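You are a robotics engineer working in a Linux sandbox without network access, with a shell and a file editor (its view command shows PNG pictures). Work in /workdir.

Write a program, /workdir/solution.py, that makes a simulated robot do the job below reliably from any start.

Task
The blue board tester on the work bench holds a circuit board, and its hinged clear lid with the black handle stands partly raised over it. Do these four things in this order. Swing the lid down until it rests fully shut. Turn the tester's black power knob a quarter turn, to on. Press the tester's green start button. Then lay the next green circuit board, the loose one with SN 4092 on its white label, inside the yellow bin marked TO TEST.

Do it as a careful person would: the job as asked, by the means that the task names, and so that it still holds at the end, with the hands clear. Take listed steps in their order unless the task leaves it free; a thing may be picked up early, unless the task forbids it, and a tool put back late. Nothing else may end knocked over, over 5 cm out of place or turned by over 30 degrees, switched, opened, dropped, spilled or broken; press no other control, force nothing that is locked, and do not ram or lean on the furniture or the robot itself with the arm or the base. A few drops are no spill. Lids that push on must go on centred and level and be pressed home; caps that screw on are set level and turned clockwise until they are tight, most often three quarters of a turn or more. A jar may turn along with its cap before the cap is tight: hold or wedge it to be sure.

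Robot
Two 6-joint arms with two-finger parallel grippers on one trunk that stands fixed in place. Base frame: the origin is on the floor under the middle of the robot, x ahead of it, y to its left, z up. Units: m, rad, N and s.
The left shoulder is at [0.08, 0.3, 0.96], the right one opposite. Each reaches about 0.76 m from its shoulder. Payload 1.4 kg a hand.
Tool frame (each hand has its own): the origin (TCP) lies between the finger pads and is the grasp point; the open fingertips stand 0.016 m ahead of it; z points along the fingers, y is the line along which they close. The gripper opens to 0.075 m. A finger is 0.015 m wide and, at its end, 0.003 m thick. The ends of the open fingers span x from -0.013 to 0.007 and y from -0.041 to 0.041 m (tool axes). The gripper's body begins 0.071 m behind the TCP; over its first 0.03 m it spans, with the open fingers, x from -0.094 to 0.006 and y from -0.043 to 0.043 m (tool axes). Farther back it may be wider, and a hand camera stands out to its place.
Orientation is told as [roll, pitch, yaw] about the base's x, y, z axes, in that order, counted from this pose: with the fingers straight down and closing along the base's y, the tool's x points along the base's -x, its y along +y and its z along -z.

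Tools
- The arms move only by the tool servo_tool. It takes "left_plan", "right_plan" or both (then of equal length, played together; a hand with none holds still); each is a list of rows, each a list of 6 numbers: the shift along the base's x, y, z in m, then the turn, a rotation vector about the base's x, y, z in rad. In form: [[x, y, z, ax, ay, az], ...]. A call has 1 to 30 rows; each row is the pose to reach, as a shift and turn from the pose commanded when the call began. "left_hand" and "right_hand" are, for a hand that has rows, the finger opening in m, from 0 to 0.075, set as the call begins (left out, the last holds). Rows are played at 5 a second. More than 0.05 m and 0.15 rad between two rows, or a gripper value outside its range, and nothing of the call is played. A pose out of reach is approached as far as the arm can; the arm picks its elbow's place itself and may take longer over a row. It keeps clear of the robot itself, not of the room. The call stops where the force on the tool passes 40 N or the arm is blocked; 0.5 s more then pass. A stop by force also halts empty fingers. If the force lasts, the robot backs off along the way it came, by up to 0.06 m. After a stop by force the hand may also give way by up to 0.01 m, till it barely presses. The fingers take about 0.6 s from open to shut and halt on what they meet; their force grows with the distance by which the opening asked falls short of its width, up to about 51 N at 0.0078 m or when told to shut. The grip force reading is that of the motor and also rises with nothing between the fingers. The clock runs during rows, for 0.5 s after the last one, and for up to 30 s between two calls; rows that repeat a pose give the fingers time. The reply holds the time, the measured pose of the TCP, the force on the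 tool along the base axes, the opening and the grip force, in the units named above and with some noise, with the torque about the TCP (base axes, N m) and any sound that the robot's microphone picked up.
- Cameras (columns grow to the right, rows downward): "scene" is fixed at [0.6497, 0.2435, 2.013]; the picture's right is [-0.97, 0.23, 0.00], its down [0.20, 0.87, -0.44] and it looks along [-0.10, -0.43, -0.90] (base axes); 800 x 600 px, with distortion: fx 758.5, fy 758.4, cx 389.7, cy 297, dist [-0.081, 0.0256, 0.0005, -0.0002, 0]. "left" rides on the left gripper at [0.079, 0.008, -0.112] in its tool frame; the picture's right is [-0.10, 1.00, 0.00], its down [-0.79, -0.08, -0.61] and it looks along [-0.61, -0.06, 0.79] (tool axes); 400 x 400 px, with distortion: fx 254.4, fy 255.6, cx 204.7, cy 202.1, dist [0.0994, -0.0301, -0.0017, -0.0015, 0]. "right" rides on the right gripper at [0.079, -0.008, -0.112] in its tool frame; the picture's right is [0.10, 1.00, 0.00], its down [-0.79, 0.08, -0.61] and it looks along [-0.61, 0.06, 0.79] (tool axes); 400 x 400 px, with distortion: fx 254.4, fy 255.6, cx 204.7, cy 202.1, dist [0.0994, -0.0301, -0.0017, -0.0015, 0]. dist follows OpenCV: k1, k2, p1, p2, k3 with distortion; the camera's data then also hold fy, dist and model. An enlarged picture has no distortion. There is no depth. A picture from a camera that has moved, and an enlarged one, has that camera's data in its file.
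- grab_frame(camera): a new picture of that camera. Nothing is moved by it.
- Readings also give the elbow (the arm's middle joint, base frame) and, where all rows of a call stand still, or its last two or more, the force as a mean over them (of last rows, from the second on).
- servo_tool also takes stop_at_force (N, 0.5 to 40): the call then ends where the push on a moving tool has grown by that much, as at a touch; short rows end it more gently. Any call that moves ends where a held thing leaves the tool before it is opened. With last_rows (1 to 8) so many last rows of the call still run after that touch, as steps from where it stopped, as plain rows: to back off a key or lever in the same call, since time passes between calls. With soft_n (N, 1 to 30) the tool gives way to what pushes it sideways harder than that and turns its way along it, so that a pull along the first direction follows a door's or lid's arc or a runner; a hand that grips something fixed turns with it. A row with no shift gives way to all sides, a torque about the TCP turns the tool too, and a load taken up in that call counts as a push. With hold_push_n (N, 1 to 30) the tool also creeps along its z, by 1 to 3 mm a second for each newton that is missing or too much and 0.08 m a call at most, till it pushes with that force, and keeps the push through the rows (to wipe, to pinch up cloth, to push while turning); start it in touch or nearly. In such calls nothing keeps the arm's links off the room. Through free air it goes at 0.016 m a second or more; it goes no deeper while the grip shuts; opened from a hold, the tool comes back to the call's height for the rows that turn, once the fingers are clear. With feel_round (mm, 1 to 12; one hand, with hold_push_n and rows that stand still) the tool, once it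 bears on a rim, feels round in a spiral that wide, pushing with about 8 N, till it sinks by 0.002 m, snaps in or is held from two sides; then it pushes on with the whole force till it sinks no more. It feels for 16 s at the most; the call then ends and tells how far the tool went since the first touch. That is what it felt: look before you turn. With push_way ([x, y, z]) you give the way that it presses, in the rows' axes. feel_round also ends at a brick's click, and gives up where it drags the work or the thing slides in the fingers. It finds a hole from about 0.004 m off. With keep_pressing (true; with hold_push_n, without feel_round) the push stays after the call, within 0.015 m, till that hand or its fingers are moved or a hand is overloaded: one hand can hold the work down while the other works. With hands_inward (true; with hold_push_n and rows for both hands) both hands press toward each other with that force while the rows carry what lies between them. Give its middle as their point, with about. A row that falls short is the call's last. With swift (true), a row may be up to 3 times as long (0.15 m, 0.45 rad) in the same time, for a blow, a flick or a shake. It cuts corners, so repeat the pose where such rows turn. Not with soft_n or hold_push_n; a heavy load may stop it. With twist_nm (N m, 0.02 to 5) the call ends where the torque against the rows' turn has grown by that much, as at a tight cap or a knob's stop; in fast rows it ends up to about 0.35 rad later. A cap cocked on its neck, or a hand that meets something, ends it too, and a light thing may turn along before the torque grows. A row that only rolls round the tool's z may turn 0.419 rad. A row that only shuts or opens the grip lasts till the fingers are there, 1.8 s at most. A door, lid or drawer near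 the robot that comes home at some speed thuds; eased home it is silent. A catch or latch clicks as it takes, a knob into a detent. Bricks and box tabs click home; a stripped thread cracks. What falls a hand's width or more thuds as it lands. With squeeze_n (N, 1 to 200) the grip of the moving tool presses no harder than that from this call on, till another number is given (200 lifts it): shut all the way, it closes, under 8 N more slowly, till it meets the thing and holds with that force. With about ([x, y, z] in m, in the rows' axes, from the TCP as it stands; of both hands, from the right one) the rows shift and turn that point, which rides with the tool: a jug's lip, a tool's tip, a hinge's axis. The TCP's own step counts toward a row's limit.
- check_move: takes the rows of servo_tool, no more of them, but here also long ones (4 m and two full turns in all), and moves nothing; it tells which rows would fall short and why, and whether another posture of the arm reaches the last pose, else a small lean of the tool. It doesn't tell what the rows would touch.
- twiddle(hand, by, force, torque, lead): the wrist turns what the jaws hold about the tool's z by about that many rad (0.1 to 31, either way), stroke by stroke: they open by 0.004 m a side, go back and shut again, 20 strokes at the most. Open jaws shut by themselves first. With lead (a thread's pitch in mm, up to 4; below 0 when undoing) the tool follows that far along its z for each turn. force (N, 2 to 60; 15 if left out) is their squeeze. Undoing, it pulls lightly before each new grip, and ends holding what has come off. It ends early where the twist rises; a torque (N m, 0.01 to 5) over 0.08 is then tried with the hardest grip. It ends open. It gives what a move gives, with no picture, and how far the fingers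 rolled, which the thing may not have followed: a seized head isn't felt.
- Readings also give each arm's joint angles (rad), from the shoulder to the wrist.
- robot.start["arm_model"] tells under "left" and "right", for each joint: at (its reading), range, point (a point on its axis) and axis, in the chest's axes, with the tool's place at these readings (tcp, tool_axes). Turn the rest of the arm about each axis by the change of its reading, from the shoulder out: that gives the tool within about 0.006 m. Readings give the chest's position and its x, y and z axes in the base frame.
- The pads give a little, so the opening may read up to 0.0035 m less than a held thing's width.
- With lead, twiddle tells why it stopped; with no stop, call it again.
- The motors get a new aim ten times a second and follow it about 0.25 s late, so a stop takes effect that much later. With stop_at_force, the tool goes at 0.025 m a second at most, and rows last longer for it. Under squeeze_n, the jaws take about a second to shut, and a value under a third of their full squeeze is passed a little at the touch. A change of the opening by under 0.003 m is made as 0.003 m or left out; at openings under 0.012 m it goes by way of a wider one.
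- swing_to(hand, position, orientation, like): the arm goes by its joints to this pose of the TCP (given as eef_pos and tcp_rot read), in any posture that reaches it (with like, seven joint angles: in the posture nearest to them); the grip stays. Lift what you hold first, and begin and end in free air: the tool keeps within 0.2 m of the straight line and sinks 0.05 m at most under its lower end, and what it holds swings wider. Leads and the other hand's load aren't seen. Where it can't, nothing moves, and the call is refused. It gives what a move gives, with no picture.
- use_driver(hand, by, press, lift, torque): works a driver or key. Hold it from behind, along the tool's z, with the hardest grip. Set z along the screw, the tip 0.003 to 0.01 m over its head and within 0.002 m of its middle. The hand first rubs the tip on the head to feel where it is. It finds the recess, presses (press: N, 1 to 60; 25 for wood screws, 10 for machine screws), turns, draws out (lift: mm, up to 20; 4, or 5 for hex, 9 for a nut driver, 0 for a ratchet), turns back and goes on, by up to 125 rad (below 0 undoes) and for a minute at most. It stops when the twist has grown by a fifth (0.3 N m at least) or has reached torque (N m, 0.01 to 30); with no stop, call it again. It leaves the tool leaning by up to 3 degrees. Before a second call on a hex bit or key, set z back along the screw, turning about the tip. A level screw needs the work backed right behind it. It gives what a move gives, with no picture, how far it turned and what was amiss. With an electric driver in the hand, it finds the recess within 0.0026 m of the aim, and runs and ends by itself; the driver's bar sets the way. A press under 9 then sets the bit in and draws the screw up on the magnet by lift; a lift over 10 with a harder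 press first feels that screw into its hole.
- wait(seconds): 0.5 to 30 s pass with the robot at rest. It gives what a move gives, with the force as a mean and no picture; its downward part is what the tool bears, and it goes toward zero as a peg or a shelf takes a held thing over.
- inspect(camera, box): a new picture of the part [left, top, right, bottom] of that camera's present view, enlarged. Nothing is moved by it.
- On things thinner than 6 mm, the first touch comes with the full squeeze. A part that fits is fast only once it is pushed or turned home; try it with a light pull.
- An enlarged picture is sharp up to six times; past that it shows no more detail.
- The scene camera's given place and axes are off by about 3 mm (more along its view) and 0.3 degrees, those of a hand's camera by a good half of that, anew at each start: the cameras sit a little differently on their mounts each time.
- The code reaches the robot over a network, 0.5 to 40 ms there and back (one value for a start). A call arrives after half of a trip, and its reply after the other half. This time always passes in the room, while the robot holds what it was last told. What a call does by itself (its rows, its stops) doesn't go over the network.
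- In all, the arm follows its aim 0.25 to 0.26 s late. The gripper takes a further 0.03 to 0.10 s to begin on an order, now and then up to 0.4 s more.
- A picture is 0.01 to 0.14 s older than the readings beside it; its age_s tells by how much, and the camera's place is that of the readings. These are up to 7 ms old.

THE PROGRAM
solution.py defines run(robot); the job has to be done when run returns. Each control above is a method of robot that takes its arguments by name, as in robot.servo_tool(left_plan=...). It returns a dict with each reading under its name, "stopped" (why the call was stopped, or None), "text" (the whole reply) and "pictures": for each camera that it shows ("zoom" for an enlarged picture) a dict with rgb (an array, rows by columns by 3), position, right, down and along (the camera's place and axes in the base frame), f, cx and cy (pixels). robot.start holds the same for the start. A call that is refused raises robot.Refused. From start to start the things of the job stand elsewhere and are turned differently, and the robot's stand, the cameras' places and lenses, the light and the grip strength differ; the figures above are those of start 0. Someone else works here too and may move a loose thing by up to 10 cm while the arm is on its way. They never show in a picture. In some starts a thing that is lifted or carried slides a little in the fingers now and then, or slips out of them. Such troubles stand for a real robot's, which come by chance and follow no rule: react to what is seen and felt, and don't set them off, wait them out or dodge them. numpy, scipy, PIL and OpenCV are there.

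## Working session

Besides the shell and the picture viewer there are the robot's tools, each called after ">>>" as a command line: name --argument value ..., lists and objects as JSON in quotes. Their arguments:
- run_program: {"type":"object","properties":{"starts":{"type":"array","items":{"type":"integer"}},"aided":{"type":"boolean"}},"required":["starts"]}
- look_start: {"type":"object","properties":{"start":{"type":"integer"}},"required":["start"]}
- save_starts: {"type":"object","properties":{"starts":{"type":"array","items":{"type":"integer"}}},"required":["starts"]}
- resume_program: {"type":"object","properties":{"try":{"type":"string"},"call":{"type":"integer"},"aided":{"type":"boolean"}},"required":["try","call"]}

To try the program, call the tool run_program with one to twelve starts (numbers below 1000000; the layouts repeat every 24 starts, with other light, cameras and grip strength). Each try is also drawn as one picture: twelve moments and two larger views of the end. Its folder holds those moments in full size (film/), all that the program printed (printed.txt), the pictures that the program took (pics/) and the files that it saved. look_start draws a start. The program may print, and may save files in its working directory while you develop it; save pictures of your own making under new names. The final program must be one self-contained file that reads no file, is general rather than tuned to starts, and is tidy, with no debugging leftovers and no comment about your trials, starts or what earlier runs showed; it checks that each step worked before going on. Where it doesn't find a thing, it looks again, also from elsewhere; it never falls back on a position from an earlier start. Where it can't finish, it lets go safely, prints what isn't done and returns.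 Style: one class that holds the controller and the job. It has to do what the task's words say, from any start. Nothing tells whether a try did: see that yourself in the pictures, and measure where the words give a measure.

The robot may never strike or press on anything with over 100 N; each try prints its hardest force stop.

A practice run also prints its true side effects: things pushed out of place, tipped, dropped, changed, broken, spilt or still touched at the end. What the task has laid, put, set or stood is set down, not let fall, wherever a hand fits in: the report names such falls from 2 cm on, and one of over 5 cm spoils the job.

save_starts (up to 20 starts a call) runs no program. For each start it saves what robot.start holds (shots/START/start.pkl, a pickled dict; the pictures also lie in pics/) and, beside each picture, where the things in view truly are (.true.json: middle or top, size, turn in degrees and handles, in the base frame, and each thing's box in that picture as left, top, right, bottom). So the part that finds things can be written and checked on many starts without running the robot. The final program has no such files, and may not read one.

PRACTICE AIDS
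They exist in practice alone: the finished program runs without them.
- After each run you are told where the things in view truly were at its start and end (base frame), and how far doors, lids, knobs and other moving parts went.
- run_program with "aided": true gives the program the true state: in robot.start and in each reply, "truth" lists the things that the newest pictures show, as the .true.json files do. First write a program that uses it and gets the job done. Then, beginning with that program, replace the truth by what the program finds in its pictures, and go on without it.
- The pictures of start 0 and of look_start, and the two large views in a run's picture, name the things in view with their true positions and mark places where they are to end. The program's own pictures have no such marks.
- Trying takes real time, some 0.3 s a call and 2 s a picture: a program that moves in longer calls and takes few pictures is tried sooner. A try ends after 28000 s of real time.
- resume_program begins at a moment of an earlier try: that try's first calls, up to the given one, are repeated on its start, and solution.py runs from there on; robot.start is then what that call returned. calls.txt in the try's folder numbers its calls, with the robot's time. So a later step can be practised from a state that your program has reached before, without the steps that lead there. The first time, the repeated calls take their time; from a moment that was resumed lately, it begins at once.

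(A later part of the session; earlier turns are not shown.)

View /workdir/dev/ov1.png

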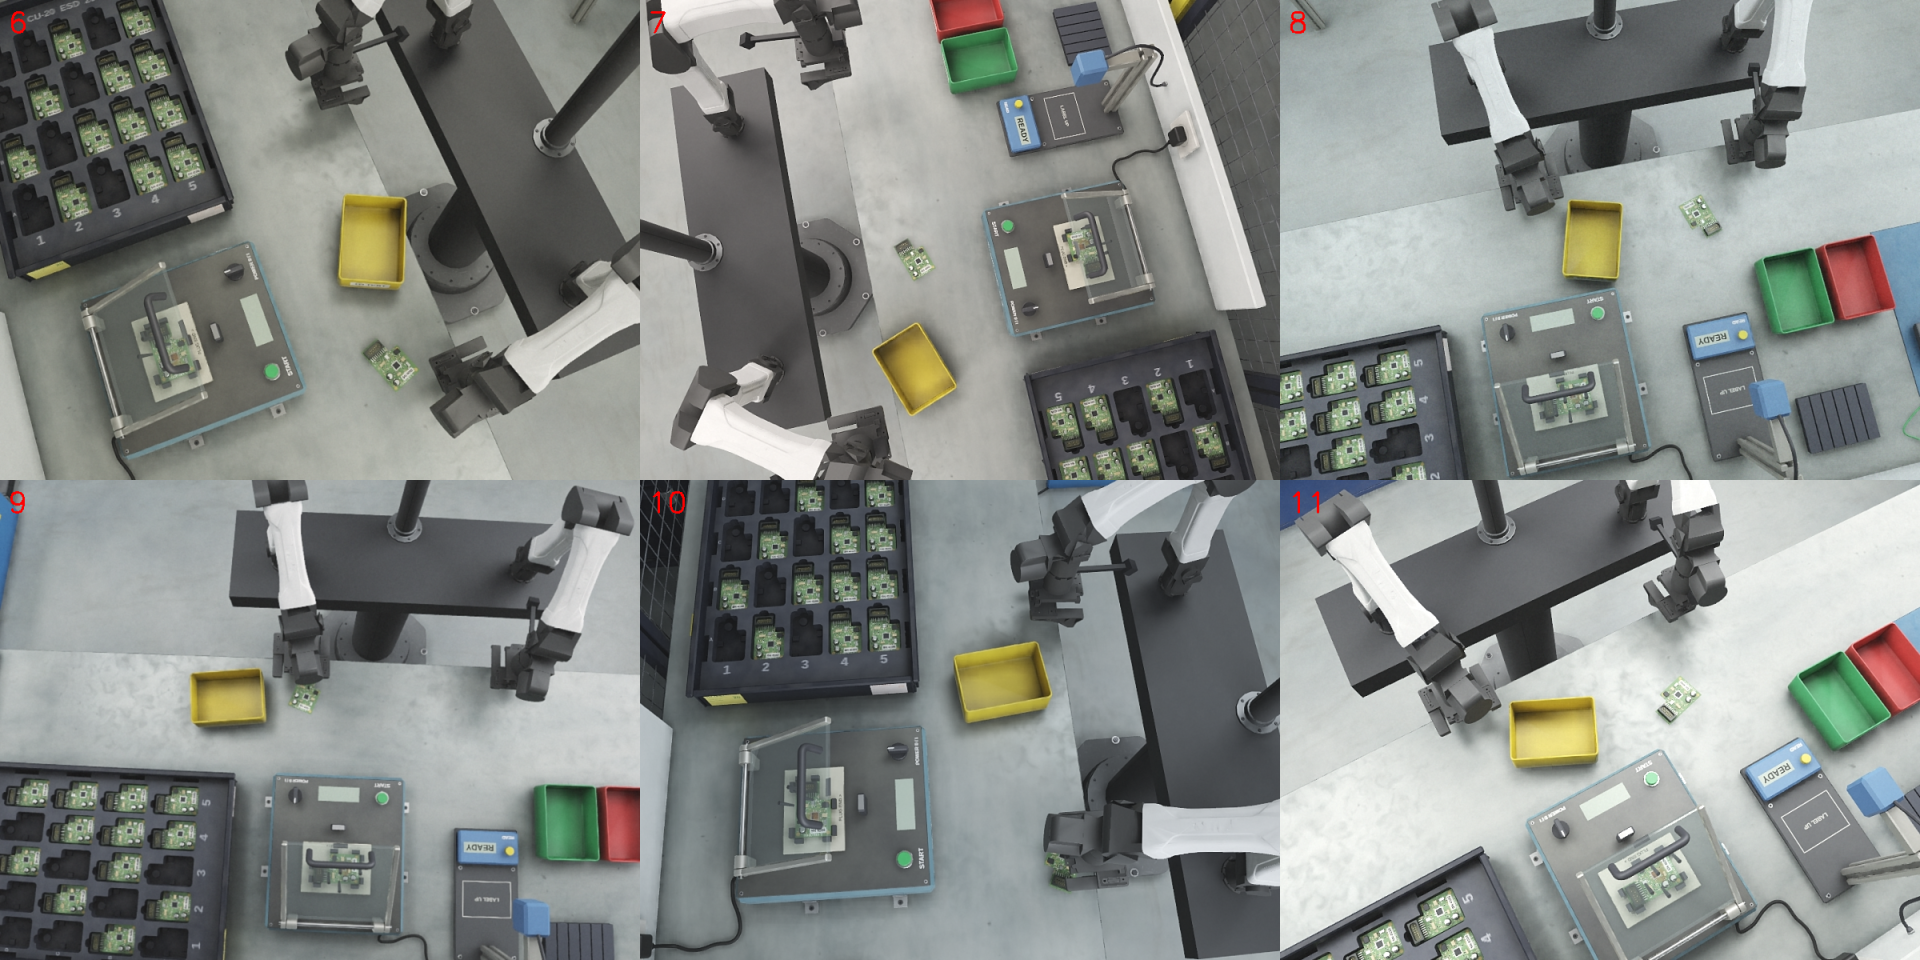

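View /workdir/dev/ov2.png

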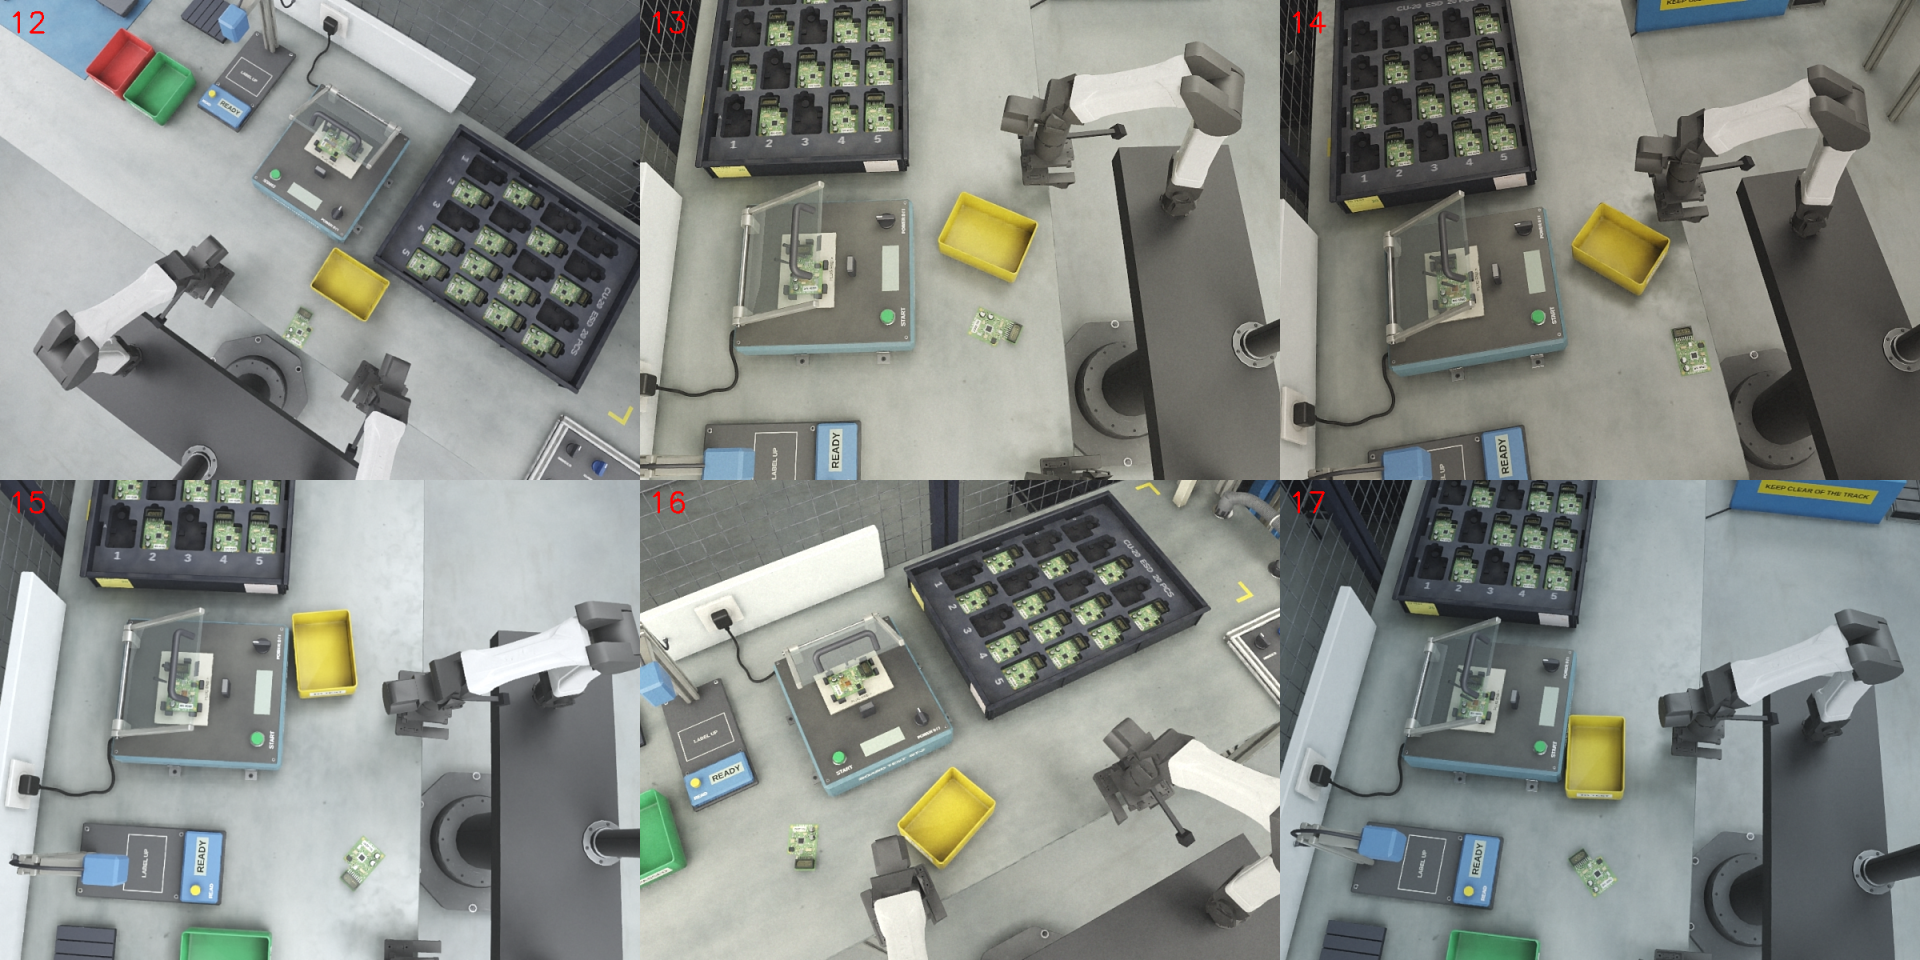

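View /workdir/dev/ov3.png

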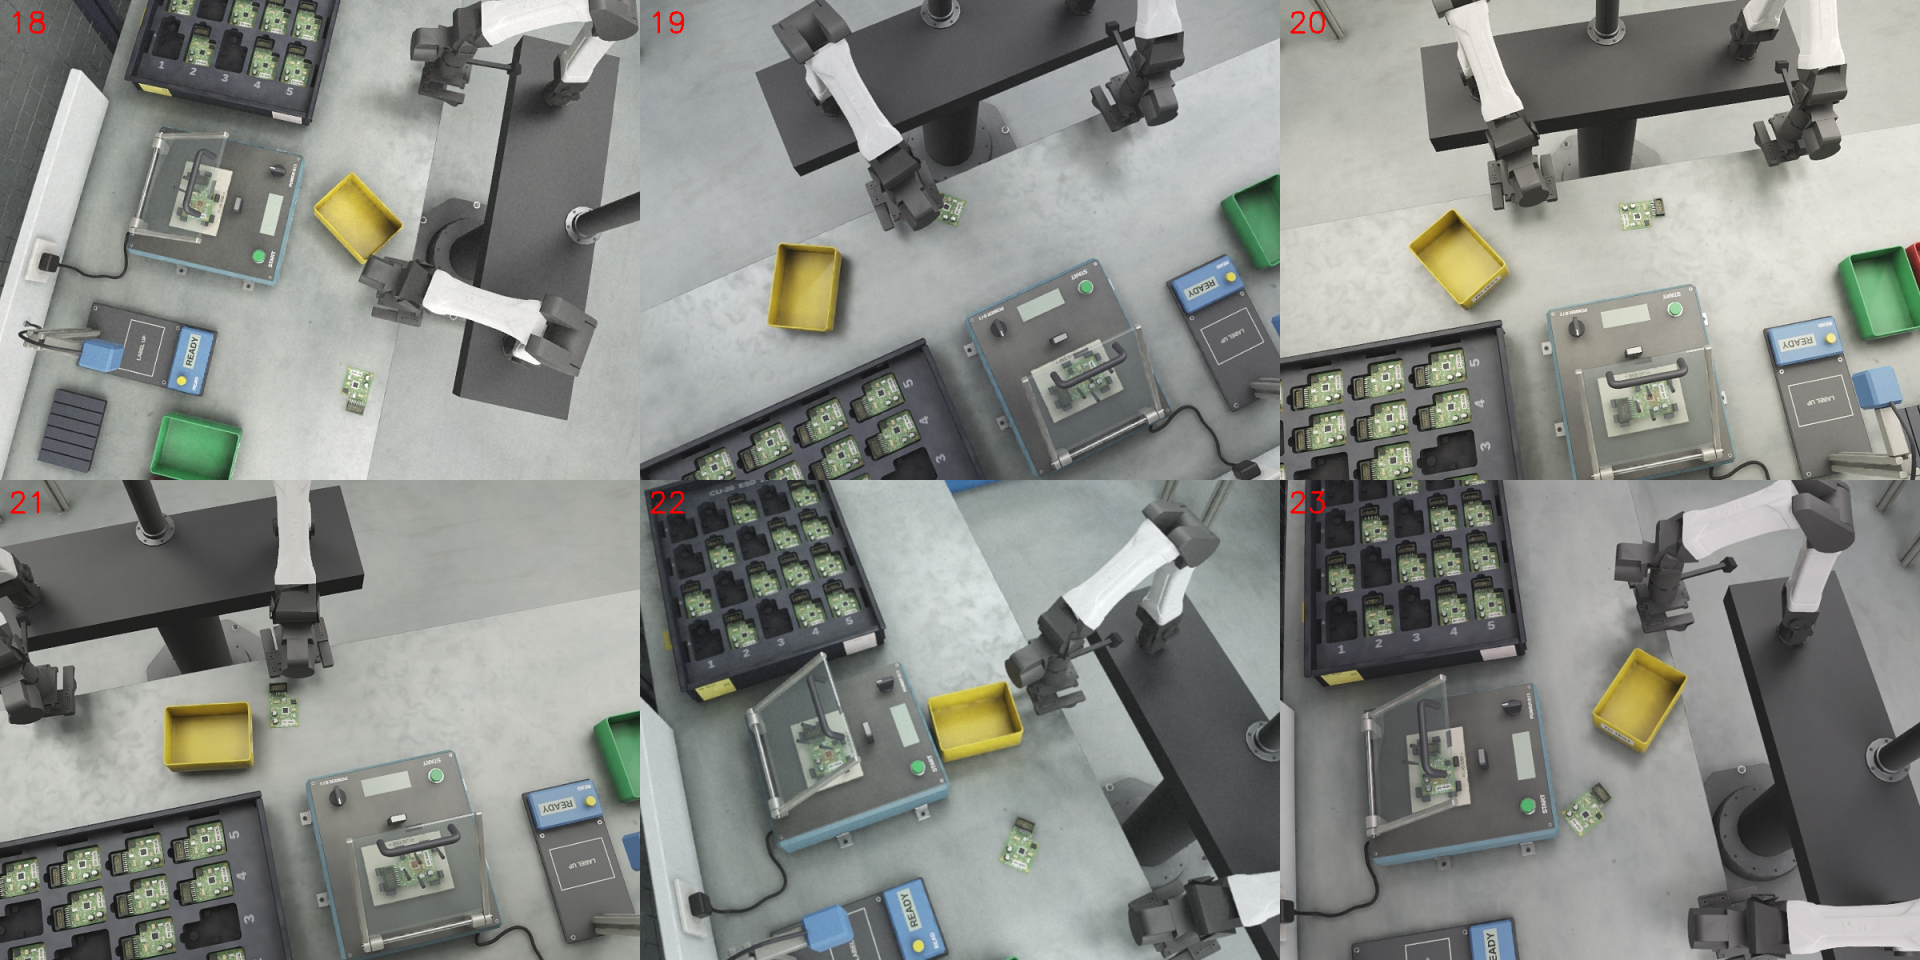

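```bash
cd /workdir; cat > dev/kin.py <<'E'
import pickle,numpy as np
from scipy.spatial.transform import Rotation as Rot
from scipy.optimize import least_squares
st=pickle.load(open('/workdir/shots/0/start.pkl','rb'))
M=st['arm_model']
R0=np.diag([-1.,1,-1])
def fk(side,q,M=M,pts=False):
    m=M[side]; R=np.eye(3); t=np.zeros(3); P=[]
    for i in range(7):
        a=np.array(m['axis'][i]); p=np.array(m['point'][i])
        P.append(R@p+t+[0,0,.96])
        if np.linalg.norm(a)<.5: continue
        Ri=Rot.from_rotvec(a/np.linalg.norm(a)*(q[i]-m['at'][i])).as_matrix()
        t=t+R@(p-Ri@p); R=R@Ri
    out=(R@np.array(m['tcp'])+t+[0,0,.96], R@np.array(m['tool_axes']).T)
    return out+(np.array(P),) if pts else out
def ik(side,p,R,q0=None):
    m=M[side]; idx=[0,1,3,4,5,6]
    lo=np.array(m['range'])[idx,0]; hi=np.array(m['range'])[idx,1]
    q=np.array(m['at'] if q0 is None else q0,float)
    def f(x):
        q[idx]=x; pp,RR=fk(side,q)
        return np.r_[pp-p,0.2*Rot.from_matrix(RR@R.T).as_rotvec()]
    r=least_squares(f,np.clip(q[idx],lo+1e-3,hi-1e-3),bounds=(lo,hi))
    q[idx]=r.x
    return q.copy(),np.linalg.norm(r.fun)
def ori(yaw,lean,roll=0):
    # lean: fingers tilt forward (away from robot) by lean
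    return (Rot.from_euler('z',yaw)*Rot.from_euler('y',-lean)*Rot.from_euler('z',roll)).as_matrix()@R0
if __name__=='__main__':
    np.set_printoptions(precision=2,suppress=True,linewidth=150)
    print(fk('right',M['right']['at'],pts=True))
    for name,p in [('handle35',(0.771,1.131)),('handle0',(0.716,1.035)),('knob',(0.647,0.97)),('knobup',(0.647,1.02)),('board',(0.54,0.885))]:
        for dy in (0,.1,.2,.3,.4):
            res=[]
            for lean in range(0,91,10):
                yaw=np.arctan2(dy,p[0]-.06)
                q,e=ik('right',np.array([p[0],-.3+dy,p[1]]),ori(yaw,np.radians(lean)))
                q2,e2=ik('right',np.array([p[0],-.3+dy,p[1]]),ori(0,np.radians(lean)))
                res.append(f"{lean}:{'%.2f'%q[3] if e<1e-3 else '----'}/{'y' if e2<1e-3 else 'n'}")
            print(name,dy,' '.join(res))
E
python3 dev/kin.py
cat > solution.py <<'E'
import numpy as np
def proj(p,X):
    d=np.array(X)-p['position']; z=d@p['along']
    return p['cx']+p['f']*(d@p['right'])/z, p['cy']+p['f']*(d@p['down'])/z
def run(robot):
    T={}
    for t in robot.start['truth']:
        if t['name']=='circuit board' and t['centre'][2]>0.9: continue
        T[t['name']]=t
    print(robot.start['truth'])
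    p=robot.start['pictures']['scene']
    for n,r in (('tester lid',130),('tester power switch',66),('circuit board',66),('to test bin',90),('green start button',66)):
        u,v=proj(p,T[n]['centre'])
        z=robot.inspect(camera='scene',box=[int(max(u-r,0)),int(max(v-r,0)),int(min(u+r,800)),int(min(v+r,600))])
        print(n,{k:(a if k!='rgb' else a.shape) for k,a in z['pictures']['zoom'].items()})
        print(list(z.keys()),z['text'])
    z=robot.grab_frame(camera='right')
    print(list(z.keys()),z['text'])
    z=robot.servo_tool(right_plan=[[0,0,0.04*i,0,0,0] for i in range(1,6)])
    print(list(z.keys()),z['text'],list(z['pictures']))
    z=robot.check_move(right_plan=[[0.6,0,0,0,0,0]])
    print(z)
    z=robot.inspect(camera='right',box=[100,100,300,300])
    print({k:(a if k!='rgb' else a.shape) for k,a in z['pictures']['zoom'].items()})
E
```

```text
(array([ 0.29, -0.38,  0.88]), array([[-1.  , -0.01,  0.  ],
       [-0.01,  1.  , -0.01],
       [-0.  , -0.01, -1.  ]]), array([[ 0.06, -0.3 ,  0.92],
       [ 0.08, -0.31,  0.96],
       [ 0.08, -0.31,  0.96],
       [ 0.11, -0.31,  1.22],
       [ 0.34, -0.38,  1.12],
       [ 0.37, -0.39,  1.05],
       [ 0.34, -0.38,  1.02]]))
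handle35 0 0:----/n 10:----/n 20:----/n 30:----/n 40:----/n 50:----/n 60:----/n 70:----/n 80:----/n 90:0.75/y
handle35 0.1 0:----/n 10:----/n 20:----/n 30:----/n 40:----/n 50:----/n 60:----/n 70:----/n 80:----/n 90:0.65/y
handle35 0.2 0:----/n 10:----/n 20:----/n 30:----/n 40:----/n 50:----/n 60:----/n 70:----/n 80:----/n 90:----/n
handle35 0.3 0:----/n 10:----/n 20:----/n 30:----/n 40:----/n 50:----/n 60:----/n 70:----/n 80:----/n 90:----/n
handle35 0.4 0:----/n 10:----/n 20:----/n 30:----/n 40:----/n 50:----/n 60:----/n 70:----/n 80:----/n 90:----/n
handle0 0 0:----/n 10:----/n 20:----/n 30:----/n 40:----/n 50:----/n 60:0.63/y 70:1.10/y 80:1.36/y 90:1.53/y
handle0 0.1 0:----/n 10:----/n 20:----/n 30:----/n 40:----/n 50:----/n 60:0.45/y 70:1.03/y 80:1.31/y 90:1.48/y
handle0 0.2 0:----/n 10:----/n 20:----/n 30:----/n 40:----/n 50:----/n 60:----/n 70:0.80/y 80:1.14/y 90:1.33/y
handle0 0.3 0:----/n 10:----/n 20:----/n 30:----/n 40:----/n 50:----/n 60:----/n 70:----/n 80:0.76/y 90:1.03/y
handle0 0.4 0:----/n 10:----/n 20:----/n 30:----/n 40:----/n 50:----/n 60:----/n 70:----/n 80:----/n 90:----/n
knob 0 0:----/n 10:----/n 20:----/n 30:----/n 40:0.77/y 50:1.21/y 60:1.51/y 70:1.73/y 80:1.89/y 90:1.99/y
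knob 0.1 0:----/n 10:----/n 20:----/n 30:----/n 40:0.64/y 50:1.15/y 60:1.45/y 70:1.68/y 80:1.84/y 90:1.95/y
knob 0.2 0:----/n 10:----/n 20:----/n 30:----/n 40:----/n 50:0.92/y 60:1.29/y 70:1.54/y 80:1.71/y 90:1.82/y
knob 0.3 0:----/n 10:----/n 20:----/n 30:----/n 40:----/n 50:----/n 60:0.96/y 70:1.27/y 80:1.47/y 90:1.59/y
knob 0.4 0:----/n 10:----/n 20:----/n 30:----/n 40:----/n 50:----/n 60:----/n 70:0.78/n 80:1.08/y 90:1.24/y
knobup 0 0:----/n 10:----/n 20:----/n 30:----/n 40:----/n 50:0.99/y 60:1.35/y 70:1.60/y 80:1.80/y 90:1.93/y
knobup 0.1 0:----/n 10:----/n 20:----/n 30:----/n 40:----/n 50:0.91/y 60:1.29/y 70:1.56/y 80:1.75/y 90:1.89/y
knobup 0.2 0:----/n 10:----/n 20:----/n 30:----/n 40:----/n 50:0.58/y 60:1.11/y 70:1.41/y 80:1.62/y 90:1.76/y
knobup 0.3 0:----/n 10:----/n 20:----/n 30:----/n 40:----/n 50:----/n 60:0.70/n 70:1.13/y 80:1.38/y 90:1.53/y
knobup 0.4 0:----/n 10:----/n 20:----/n 30:----/n 40:----/n 50:----/n 60:----/n 70:0.45/n 80:0.96/n 90:1.17/y
board 0 0:----/n 10:0.86/y 20:1.26/y 30:1.56/y 40:1.81/y 50:2.02/y 60:2.21/y 70:2.35/y 80:2.45/y 90:----/n
board 0.1 0:----/n 10:0.72/y 20:1.18/y 30:1.49/y 40:1.75/y 50:1.97/y 60:2.16/y 70:2.31/y 80:2.41/y 90:2.45/y
board 0.2 0:----/n 10:----/n 20:0.90/y 30:1.30/y 40:1.59/y 50:1.83/y 60:2.02/y 70:2.17/y 80:2.28/y 90:2.32/y
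board 0.3 0:----/n 10:----/n 20:----/n 30:0.89/y 40:1.29/y 50:1.57/y 60:1.79/y 70:1.95/y 80:2.06/y 90:2.11/y
board 0.4 0:----/n 10:----/n 20:----/n 30:----/n 40:0.69/n 50:1.16/y 60:1.44/y 70:1.63/y 80:1.75/y 90:1.81/y
```

>>> run_program --starts '[0,5]' --aided true

```text
start 0: the program ran to its end; ended at 2 s after 9 calls; force stops 0; side effects: none; picture: runs/003_start0/film.png
truly, at the start (base frame, m): tester lid middle [0.812, -0.2, 1.056], turned to 35.0 degrees (shut 0.0, open 100.0); tester power switch middle [0.647, -0.29, 0.966], turned to 0.0 degrees (shut 0.0, open 90.0); green start button middle [0.645, -0.11, 0.961], slid to -0.0 (shut 0.0, open 0.004); circuit board middle [0.455, -0.08, 0.887], turned 148.0 degrees; test bin top [0.489, -0.267, 0.884], turned -21.0 degrees; to test bin middle [0.489, -0.267, 0.91], turned -21.0 degrees; rework bin middle [0.68, 0.435, 0.91], turned -180.0 degrees; circuit board middle [0.668, -0.548, 0.918], turned 179.0 degrees
truly, at the end (base frame, m): tester lid middle [0.812, -0.2, 1.056], turned to 35.0 degrees (shut 0.0, open 100.0); tester power switch middle [0.647, -0.29, 0.966], turned to 0.0 degrees (shut 0.0, open 90.0); green start button middle [0.645, -0.11, 0.961], slid to -0.0 (shut 0.0, open 0.004); circuit board middle [0.455, -0.08, 0.887], turned 148.0 degrees; test bin top [0.489, -0.267, 0.884], turned -21.0 degrees; to test bin middle [0.489, -0.267, 0.91], turned -21.0 degrees; rework bin middle [0.68, 0.435, 0.91], turned -180.0 degrees; circuit board middle [0.668, -0.548, 0.918], turned 179.0 degrees
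truly, parts that move: tester lid turns from 0 (shut) to 100 (open) degrees: 35 at the start, 35 to 35 on the way, 35 at the end; tester power switch turns from 0 (shut) to 90 (open) degrees: 0 at the start, 0 to 0 on the way, 0 at the end; green start button slides from 0 (shut) to 4 (open) mm: -0 at the start, -0 to -0 on the way, -0 at the end
ight_tcp_rot: [-0.009, -0.005, 0.007]
right_contact_force: [-2.6, 1.8, -3.5]
right_torque: [-0.02, -0.11, -0.07]
right_finger_gap: 0.0751
right_finger_force: 0.1
right_joint angles: [-0.271, 0.061, 0.0, 1.545, 1.529, 1.578, -0.278]
right_elbow: [0.0949, -0.31, 1.224]
right hand out of reach, approached as far as the arm can: row 4 (row 4: joint 4 at its end (1 is at the shoulder); short by 0.01 m and 0.0 rad)
right joints allow a turn about the tool's z of: [2.269, -1.745]
chest position: [-0.0001, -0.0, 0.96]
chest axes: [[1.0, 0.0, 0.0], [0.0, 1.0, 0.0], [0.0, 0.0, 1.0]] []
{'stopped': None, 'text': 'right hand would fall short: row 1 (row 1: joint 4 at its end (1 is at the shoulder); short by 0.575 m and 0.0 rad; no clear posture reaches the last pose from here)', 'right hand would fall short': 'row 1 (row 1: joint 4 at its end (1 is at the shoulder); short by 0.575 m and 0.0 rad; no clear posture reaches the last pose from here)', 'truth': [{'name': 'tester lid', 'centre': [0.812, -0.2, 1.056], 'handles': [[0.771, -0.2, 1.131]], 'moves': 'turns', 'axis': [0.0, 1.0, 0.0], 'pivot': [0.895, -0.2, 0.996], 'now': 35.0, 'shut_open': [0.0, 100.0]}, {'name': 'tester power switch', 'centre': [0.647, -0.29, 0.966], 'handles': [[0.647, -0.29, 0.973]], 'moves': 'turns', 'axis': [0.0, 0.0, -1.0], 'pivot': [0.647, -0.29, 0.955], 'now': 0.0, 'shut_open': [0.0, 90.0]}, {'name': 'green start button', 'centre': [0.645, -0.11, 0.961], 'handles':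 [[0.645, -0.11, 0.966]], 'moves': 'slides', 'axis': [0.0, 0.0, -1.0], 'now': -0.0, 'shut_open': [0.0, 0.004]}, {'name': 'circuit board', 'centre': [0.455, -0.08, 0.887], 'size': [0.058, 0.092, 0.014], 'yaw': 148.0, 'tilt': 0, 'foot_top_z': [0.88, 0.893]}, {'name': 'test bin', 'top': [0.489, -0.267, 0.884], 'size': [0.154, 0.109], 'yaw': -21.0}, {'name': 'to test bin', 'centre': [0.489, -0.267, 0.91], 'size': [0.16, 0.115, 0.06], 'yaw': -21.0, 'tilt': 0, 'foot_top_z': [0.88, 0.94]}, {'name': 'rework bin', 'centre': [0.68, 0.435, 0.91], 'size': [0.16, 0.115, 0.06], 'yaw': -180.0, 'tilt': 0, 'foot_top_z': [0.88, 0.94]}, {'name': 'circuit board', 'centre': [0.668, -0.548, 0.918], 'size': [0.058, 0.092, 0.014], 'yaw': 179.0, 'tilt': 0, 'foot_top_z': [0.911, 0.924]}], 'pictures': {}}
{'position': array([ 0.2108, -0.3844,  1.1469]), 'right': array([-0.105 ,  0.9944, -0.0079]), 'down': array([0.7838, 0.0876, 0.6149]), 'along': array([ 0.6122,  0.0584, -0.7886]), 'f': 516.0, 'cx': 208.7, 'cy': 203.6, 'age_s': 0.018, 'rgb': (400, 400, 3)}

start 5: the program ran to its end; ended at 2 s after 9 calls; force stops 0; side effects: none; picture: runs/003_start5/film.png
truly, at the start (base frame, m): tester lid middle [0.812, 0.15, 1.056], turned to 35.0 degrees (shut 0.0, open 100.0); tester power switch middle [0.647, 0.06, 0.966], turned to 0.0 degrees (shut 0.0, open 90.0); green start button middle [0.645, 0.24, 0.961], slid to -0.0 (shut 0.0, open 0.004); circuit board middle [0.459, 0.179, 0.887], turned -92.0 degrees; test bin top [0.391, -0.079, 0.884], turned 100.0 degrees; to test bin middle [0.391, -0.079, 0.91], turned 100.0 degrees; circuit board middle [0.668, -0.198, 0.918], turned 179.0 degrees; circuit board middle [0.668, -0.31, 0.918], turned 180.0 degrees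; circuit board middle [0.668, -0.422, 0.918], turned -180.0 degrees; circuit board middle [0.741, -0.198, 0.918], turned -179.0 degrees
truly, at the end (base frame, m): tester lid middle [0.812, 0.15, 1.056], turned to 35.0 degrees (shut 0.0, open 100.0); tester power switch middle [0.647, 0.06, 0.966], turned to 0.0 degrees (shut 0.0, open 90.0); green start button middle [0.645, 0.24, 0.961], slid to -0.0 (shut 0.0, open 0.004); circuit board middle [0.459, 0.179, 0.887], turned -92.0 degrees; test bin top [0.391, -0.079, 0.884], turned 100.0 degrees; to test bin middle [0.391, -0.079, 0.91], turned 100.0 degrees; circuit board middle [0.668, -0.198, 0.918], turned 179.0 degrees; circuit board middle [0.668, -0.31, 0.918], turned 180.0 degrees; circuit board middle [0.668, -0.422, 0.918], turned -180.0 degrees
truly, parts that move: tester lid turns from 0 (shut) to 100 (open) degrees: 35 at the start, 35 to 35 on the way, 35 at the end; tester power switch turns from 0 (shut) to 90 (open) degrees: 0 at the start, 0 to 0 on the way, 0 at the end; green start button slides from 0 (shut) to 4 (open) mm: -0 at the start, -0 to -0 on the way, -0 at the end
r_force: 0.1
right_joint angles: [0.192, 0.073, 0.0, 1.531, 1.527, 1.569, 0.192]
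right_elbow: [0.0979, -0.2919, 1.223]
right hand out of reach, approached as far as the arm can: row 4 (row 4: joint 4 at its end (1 is at the shoulder); short by 0.01 m and 0.0 rad)
right joints allow a turn about the tool's z of: [1.92, -2.269]
chest position: [-0.0001, 0.0, 0.96]
chest axes: [[1.0, 0.0, 0.0], [0.0, 1.0, 0.0], [0.0, 0.0, 1.0]] []
{'stopped': None, 'text': 'right hand would fall short: row 1 (row 1: joint 4 at its end (1 is at the shoulder); short by 0.575 m and 0.0 rad; no clear posture reaches the last pose from here)', 'right hand would fall short': 'row 1 (row 1: joint 4 at its end (1 is at the shoulder); short by 0.575 m and 0.0 rad; no clear posture reaches the last pose from here)', 'truth': [{'name': 'tester lid', 'centre': [0.812, 0.15, 1.056], 'handles': [[0.771, 0.15, 1.131]], 'moves': 'turns', 'axis': [0.0, 1.0, 0.0], 'pivot': [0.895, 0.15, 0.996], 'now': 35.0, 'shut_open': [0.0, 100.0]}, {'name': 'tester power switch', 'centre': [0.647, 0.06, 0.966], 'handles': [[0.647, 0.06, 0.973]], 'moves': 'turns', 'axis': [0.0, 0.0, -1.0], 'pivot': [0.647, 0.06, 0.955], 'now': 0.0, 'shut_open': [0.0, 90.0]}, {'name': 'green start button', 'centre': [0.645, 0.24, 0.961], 'handles': [[0.645, 0.24, 0.966]], 'moves': 'slides', 'axis': [0.0, 0.0, -1.0], 'now': -0.0, 'shut_open': [0.0, 0.004]}, {'name': 'circuit board', 'centre': [0.459, 0.179, 0.887], 'size': [0.058, 0.092, 0.014], 'yaw': -92.0, 'tilt': 0, 'foot_top_z': [0.88, 0.893]}, {'name': 'test bin', 'top': [0.391, -0.079, 0.884], 'size': [0.154, 0.109], 'yaw': 100.0}, {'name': 'to test bin', 'centre': [0.391, -0.079, 0.91], 'size': [0.16, 0.115, 0.06], 'yaw': 100.0, 'tilt': 0, 'foot_top_z': [0.88, 0.94]}, {'name': 'circuit board', 'centre': [0.668, -0.198, 0.918], 'size': [0.058, 0.092, 0.014], 'yaw':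 179.0, 'tilt': 0, 'foot_top_z': [0.911, 0.924]}, {'name': 'circuit board', 'centre': [0.668, -0.31, 0.918], 'size': [0.058, 0.092, 0.014], 'yaw': 180.0, 'tilt': 0, 'foot_top_z': [0.911, 0.924]}, {'name': 'circuit board', 'centre': [0.668, -0.422, 0.918], 'size': [0.058, 0.092, 0.014], 'yaw': -180.0, 'tilt': 0, 'foot_top_z': [0.911, 0.924]}], 'pictures': {}}
{'position': array([ 0.2189, -0.2527,  1.1464]), 'right': array([-0.0977,  0.9952,  0.002 ]), 'down': array([0.7794, 0.0752, 0.6219]), 'along': array([ 0.6188,  0.0623, -0.7831]), 'f': 516.0, 'cx': 208.7, 'cy': 203.6, 'age_s': 0.043, 'rgb': (400, 400, 3)}
```

```bash
cd /workdir; ls runs runs/003_start0 runs/003_start0/pics; cat runs/003_start0/calls.txt; tail -n +2 runs/003_start0/printed.txt | cut -c1-420 | head -40
cat > dev/mont.py <<'E'
import sys,cv2,numpy as np,os
out=sys.argv[1]; cols=int(sys.argv[2]); h=int(sys.argv[3]); fs=sys.argv[4:]
ims=[]
for f in fs:
    im=cv2.imread(f); s=h/im.shape[0]
    im=cv2.resize(im,None,fx=s,fy=s,interpolation=cv2.INTER_AREA if s<1 else cv2.INTER_CUBIC)
    im=cv2.resize(im,(im.shape[1],h))
    cv2.putText(im,'/'.join([f.split('/')[1] if f.startswith('runs') else '',os.path.basename(f)[:-4]]),(4,14),0,.45,(0,0,255),1); ims.append(im)
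w=max(i.shape[1] for i in ims)
ims=[np.pad(i,((0,0),(0,w-i.shape[1]),(0,0))) for i in ims]
while len(ims)%cols: ims.append(np.zeros_like(ims[0]))
cv2.imwrite(out,np.vstack([np.hstack(ims[i:i+cols]) for i in range(0,len(ims),cols)]))
E
```

```text
runs:
003_start0
003_start5

runs/003_start0:
calls.txt
film
film.png
pics
printed.txt
solution.py

runs/003_start0/pics:
000_left.json
000_left.png
000_right.json
000_right.png
000_scene.json
000_scene.png
001_zoom.json
001_zoom.png
002_zoom.json
002_zoom.png
003_zoom.json
003_zoom.png
004_zoom.json
004_zoom.png
005_zoom.json
005_zoom.png
006_right.json
006_right.png
009_zoom.json
009_zoom.png
1 0.0 s inspect
2 0.1 s inspect
3 0.1 s inspect
4 0.1 s inspect
5 0.2 s inspect
6 0.2 s grab_frame
7 1.6 s servo_tool
8 1.6 s check_move
9 1.6 s inspect
tester lid {'position': array([0.6497, 0.2435, 2.013 ]), 'right': array([-0.9737,  0.2279,  0.    ]), 'down': array([ 0.2044,  0.8731, -0.4426]), 'along': array([-0.1009, -0.431 , -0.8967]), 'f': 1725.2, 'cx': 840.3, 'cy': 182.4, 'age_s': 0.125, 'rgb': (602, 800, 3)}
['stopped', 'text', '2.27 times; it has an f, cx and cy of its own', 'truth', 'pictures'] 2.27 times; it has an f, cx and cy of its own
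tester power switch {'position': array([0.6497, 0.2435, 2.013 ]), 'right': array([-0.9737,  0.2279,  0.    ]), 'down': array([ 0.2044,  0.8731, -0.4426]), 'along': array([-0.1009, -0.431 , -0.8967]), 'f': 3444.8, 'cx': 754.0, 'cy': 310.1, 'age_s': 0.098, 'rgb': (602, 800, 3)}
['stopped', 'text', '4.54 times; it has an f, cx and cy of its own', 'truth', 'pictures'] 4.54 times; it has an f, cx and cy of its own
circuit board {'position': array([0.6497, 0.2435, 2.013 ]), 'right': array([-0.9737,  0.2279,  0.    ]), 'down': array([ 0.2044,  0.8731, -0.4426]), 'along': array([-0.1009, -0.431 , -0.8967]), 'f': 3424.8, 'cx': 62.1, 'cy': -216.9, 'age_s': 0.128, 'rgb': (602, 800, 3)}
['stopped', 'text', '4.52 times; it has an f, cx and cy of its own', 'truth', 'pictures'] 4.52 times; it has an f, cx and cy of its own
to test bin {'position': array([0.6497, 0.2435, 2.013 ]), 'right': array([-0.9737,  0.2279,  0.    ]), 'down': array([ 0.2044,  0.8731, -0.4426]), 'along': array([-0.1009, -0.431 , -0.8967]), 'f': 2527.0, 'cx': 318.5, 'cy': 284.1, 'age_s': 0.101, 'rgb': (602, 800, 3)}
['stopped', 'text', '3.33 times; it has an f, cx and cy of its own', 'truth', 'pictures'] 3.33 times; it has an f, cx and cy of its own
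green start button {'position': array([0.6497, 0.2435, 2.013 ]), 'right': array([-0.9737,  0.2279,  0.    ]), 'down': array([ 0.2044,  0.8731, -0.4426]), 'along': array([-0.1009, -0.431 , -0.8967]), 'f': 3429.2, 'cx': 639.5, 'cy': -185.4, 'age_s': 0.065, 'rgb': (602, 800, 3)}
['stopped', 'text', '4.52 times; it has an f, cx and cy of its own', 'truth', 'pictures'] 4.52 times; it has an f, cx and cy of its own
['stopped', 'text', 'taken', 'truth', 'pictures'] taken
['stopped', 'text', 'time', 'left_eef_pos', 'left_tcp_rot', 'left_contact_force', 'left_torque', 'left_finger_gap', 'left_finger_force', 'left_joint angles', 'left_elbow', 'right_eef_pos', 'right_tcp_rot', 'right_contact_force', 'right_torque', 'right_finger_gap', 'right_finger_force', 'right_joint angles', 'right_elbow', 'right hand out of reach, approached as far as the arm can', "right joints allow a turn about th
left_eef_pos: [0.3025, 0.2999, 0.8924]
left_tcp_rot: [0.007, 0.01, -0.011]
left_contact_force: [-0.4, -0.6, -0.2]
left_torque: [0.03, 0.01, 0.0]
left_finger_gap: 0.0751
left_finger_force: 0.1
left_joint angles: [0.005, 0.126, 0.0, 2.047, 0.979, 1.578, -0.003]
left_elbow: [0.113, 0.2999, 1.2219]
right_eef_pos: [0.2902, -0.3774, 1.0345]
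right_tcp_rot: [-0.009, -0.005, 0.007]
right_contact_force: [-2.6, 1.8, -3.5]
right_torque: [-0.02, -0.11, -0.07]
right_finger_gap: 0.0751
right_finger_force: 0.1
right_joint angles: [-0.271, 0.061, 0.0, 1.545, 1.529, 1.578, -0.278]
right_elbow: [0.0949, -0.31, 1.224]
right hand out of reach, approached as far as the arm can: row 4 (row 4: joint 4 at its end (1 is at the shoulder); short by 0.01 m and 0.0 rad)
right joints allow a turn about the tool's z of: [2.269, -1.745]
chest position: [-0.0001, -0.0, 0.96]
chest axes: [[1.0, 0.0, 0.0], [0.0, 1.0, 0.0], [0.0, 0.0, 1.0]] []
{'stopped': None, 'text': 'right hand would fall short: row 1 (row 1: joint 4 at its end (1 is at the shoulder); short by 0.575 m and 0.0 rad; no clear posture reaches the last pose from here)', 'right hand would fall short': 'row 1 (row 1: joint 4 at its end (1 is at the shoulder); short by 0.575 m and 0.0 rad; no clear posture reaches the last pose from here)', 'truth': [{'name': 'tester lid', 'centre': [0.812, -0.
{'position': array([ 0.2108, -0.3844,  1.1469]), 'right': array([-0.105 ,  0.9944, -0.0079]), 'down': array([0.7838, 0.0876, 0.6149]), 'along': array([ 0.6122,  0.0584, -0.7886]), 'f': 516.0, 'cx': 208.7, 'cy': 203.6, 'age_s': 0.018, 'rgb': (400, 400, 3)}
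```

```bash
cd /workdir; python3 dev/mont.py dev/m.png 3 480 runs/003_start0/pics/00[123]_zoom.png runs/003_start5/pics/00[123]_zoom.png
```

```text
(no output)
```

View /workdir/dev/m.png

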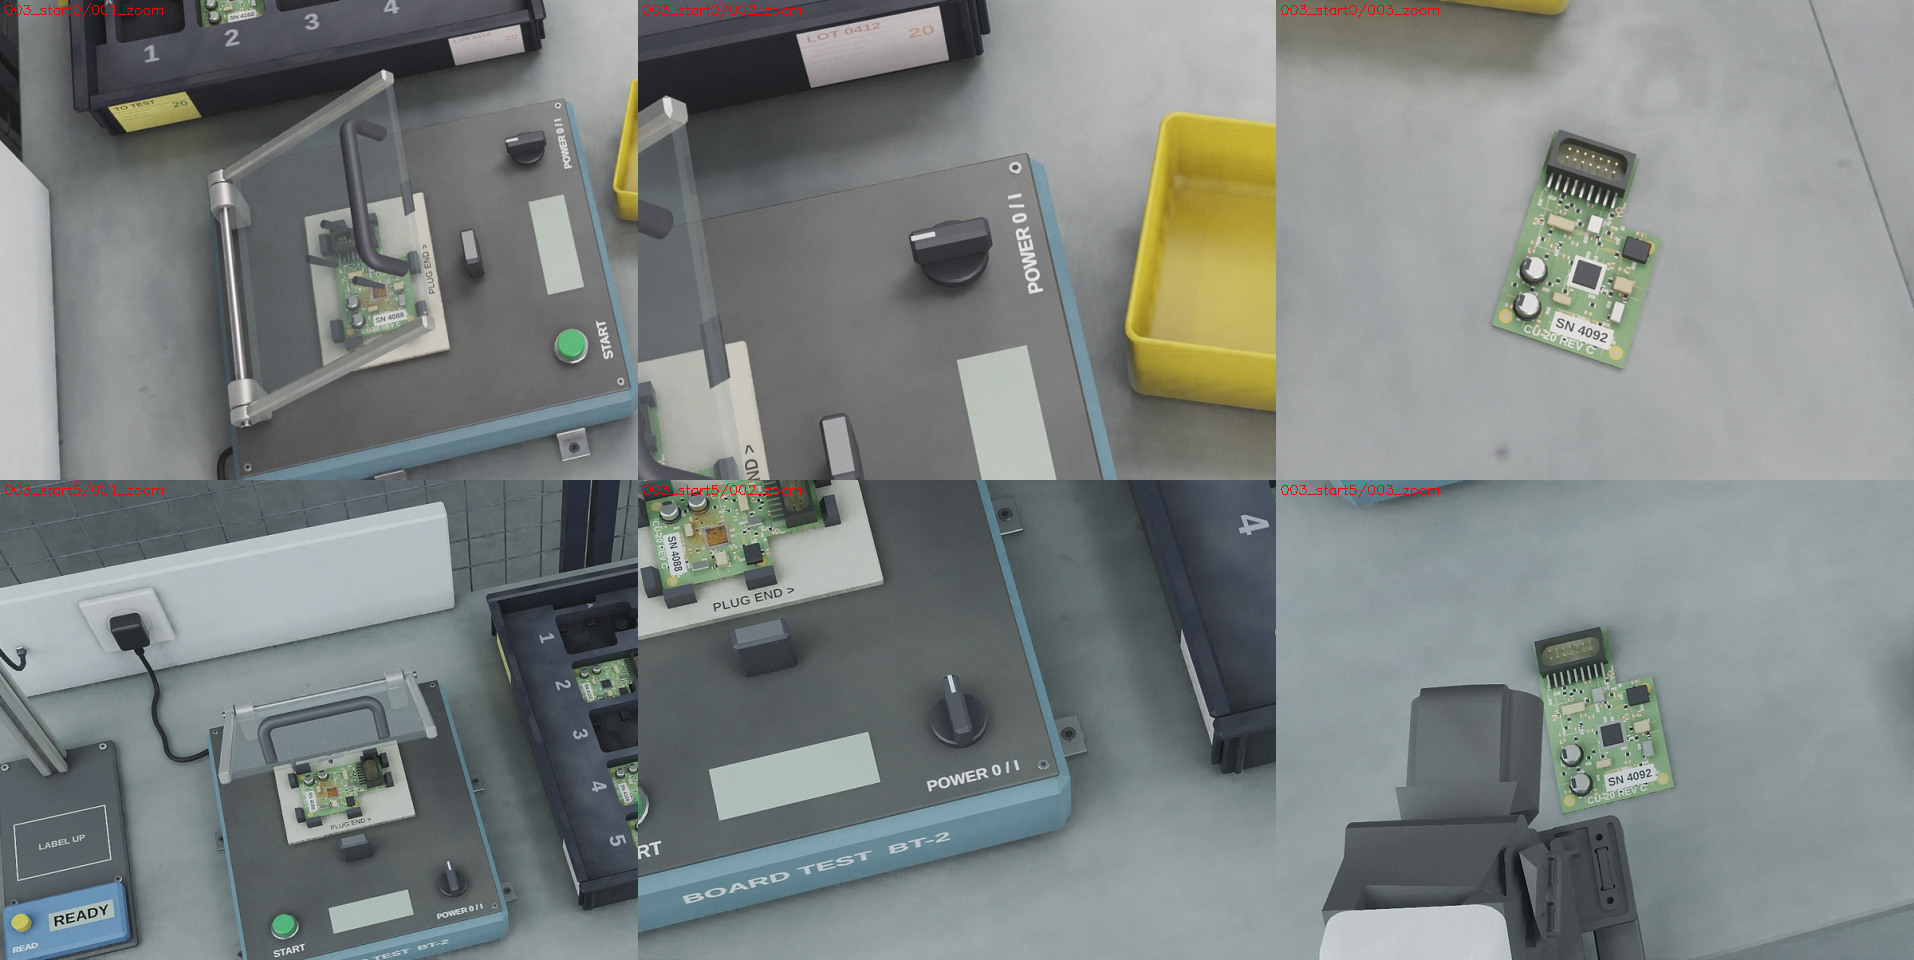

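View /workdir/runs/003_start0/film.png

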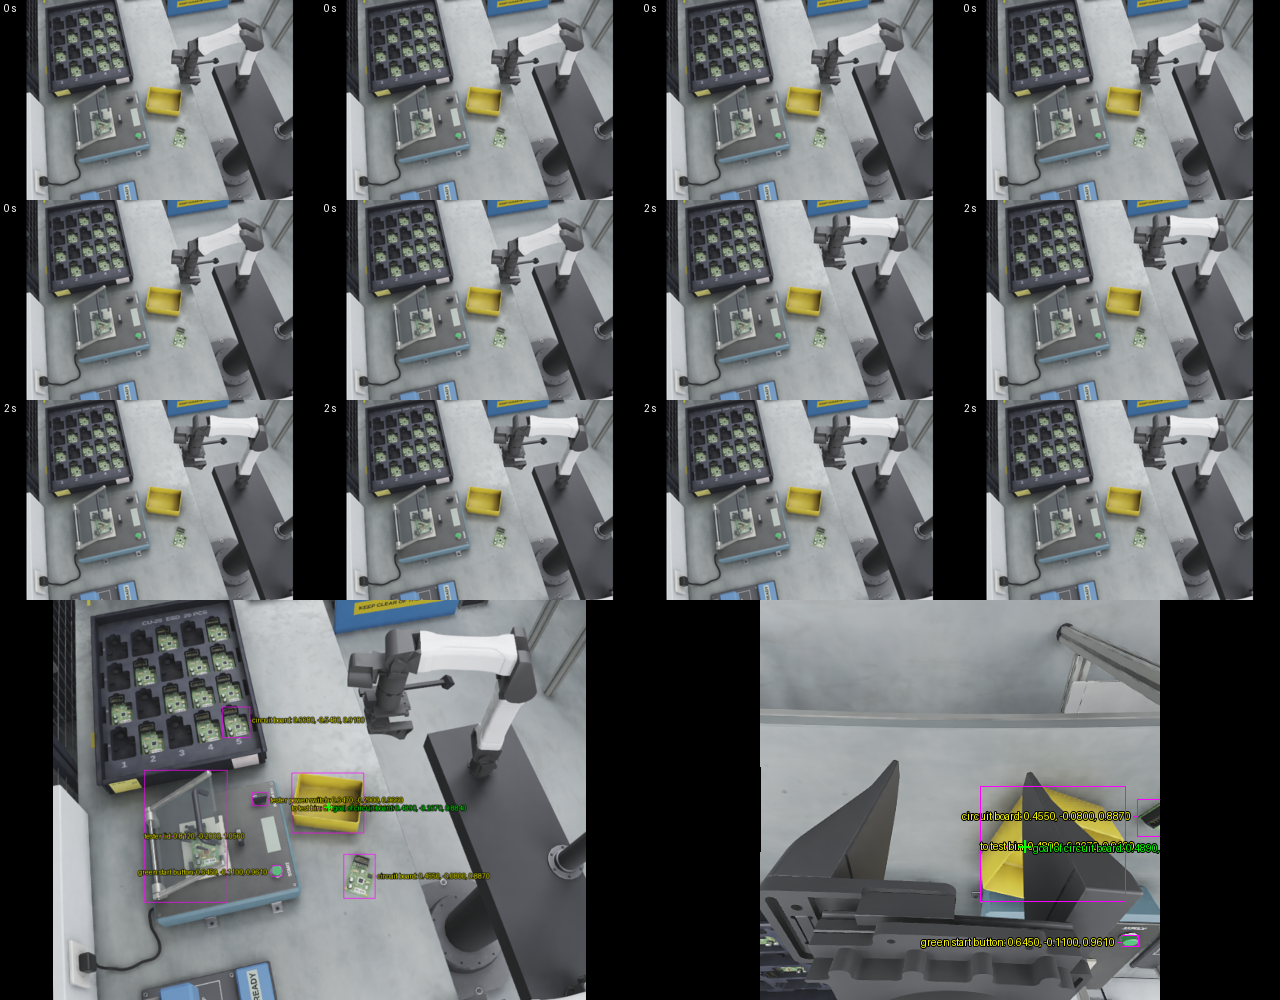

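```bash
cd /workdir; cat > solution.py <<'E'
import numpy as np
def proj(p,X):
    d=np.array(X)-p['position']; z=d@p['along']
    return p['cx']+p['f']*(d@p['right'])/z, p['cy']+p['f']*(d@p['down'])/z
def run(robot):
    T={}
    for t in robot.start['truth']:
        if t['name']=='circuit board' and t['centre'][2]>0.9: continue
        T[t['name']]=t
    p=robot.start['pictures']['scene']
    y=T['tester lid']['centre'][1]
    for X,r in (([0.77,y,0.99],140),([0.65,y,0.955],90),(T['tester power switch']['centre'],50),(T['circuit board']['centre'],50),(T['to test bin']['centre'],80),([0.8,y,1.07],100)):
        u,v=proj(p,X)
        z=robot.inspect(camera='scene',box=[int(max(u-r,0)),int(max(v-r,0)),int(min(u+r,800)),int(min(v+r,600))])
E
```

```text
(no output)
```

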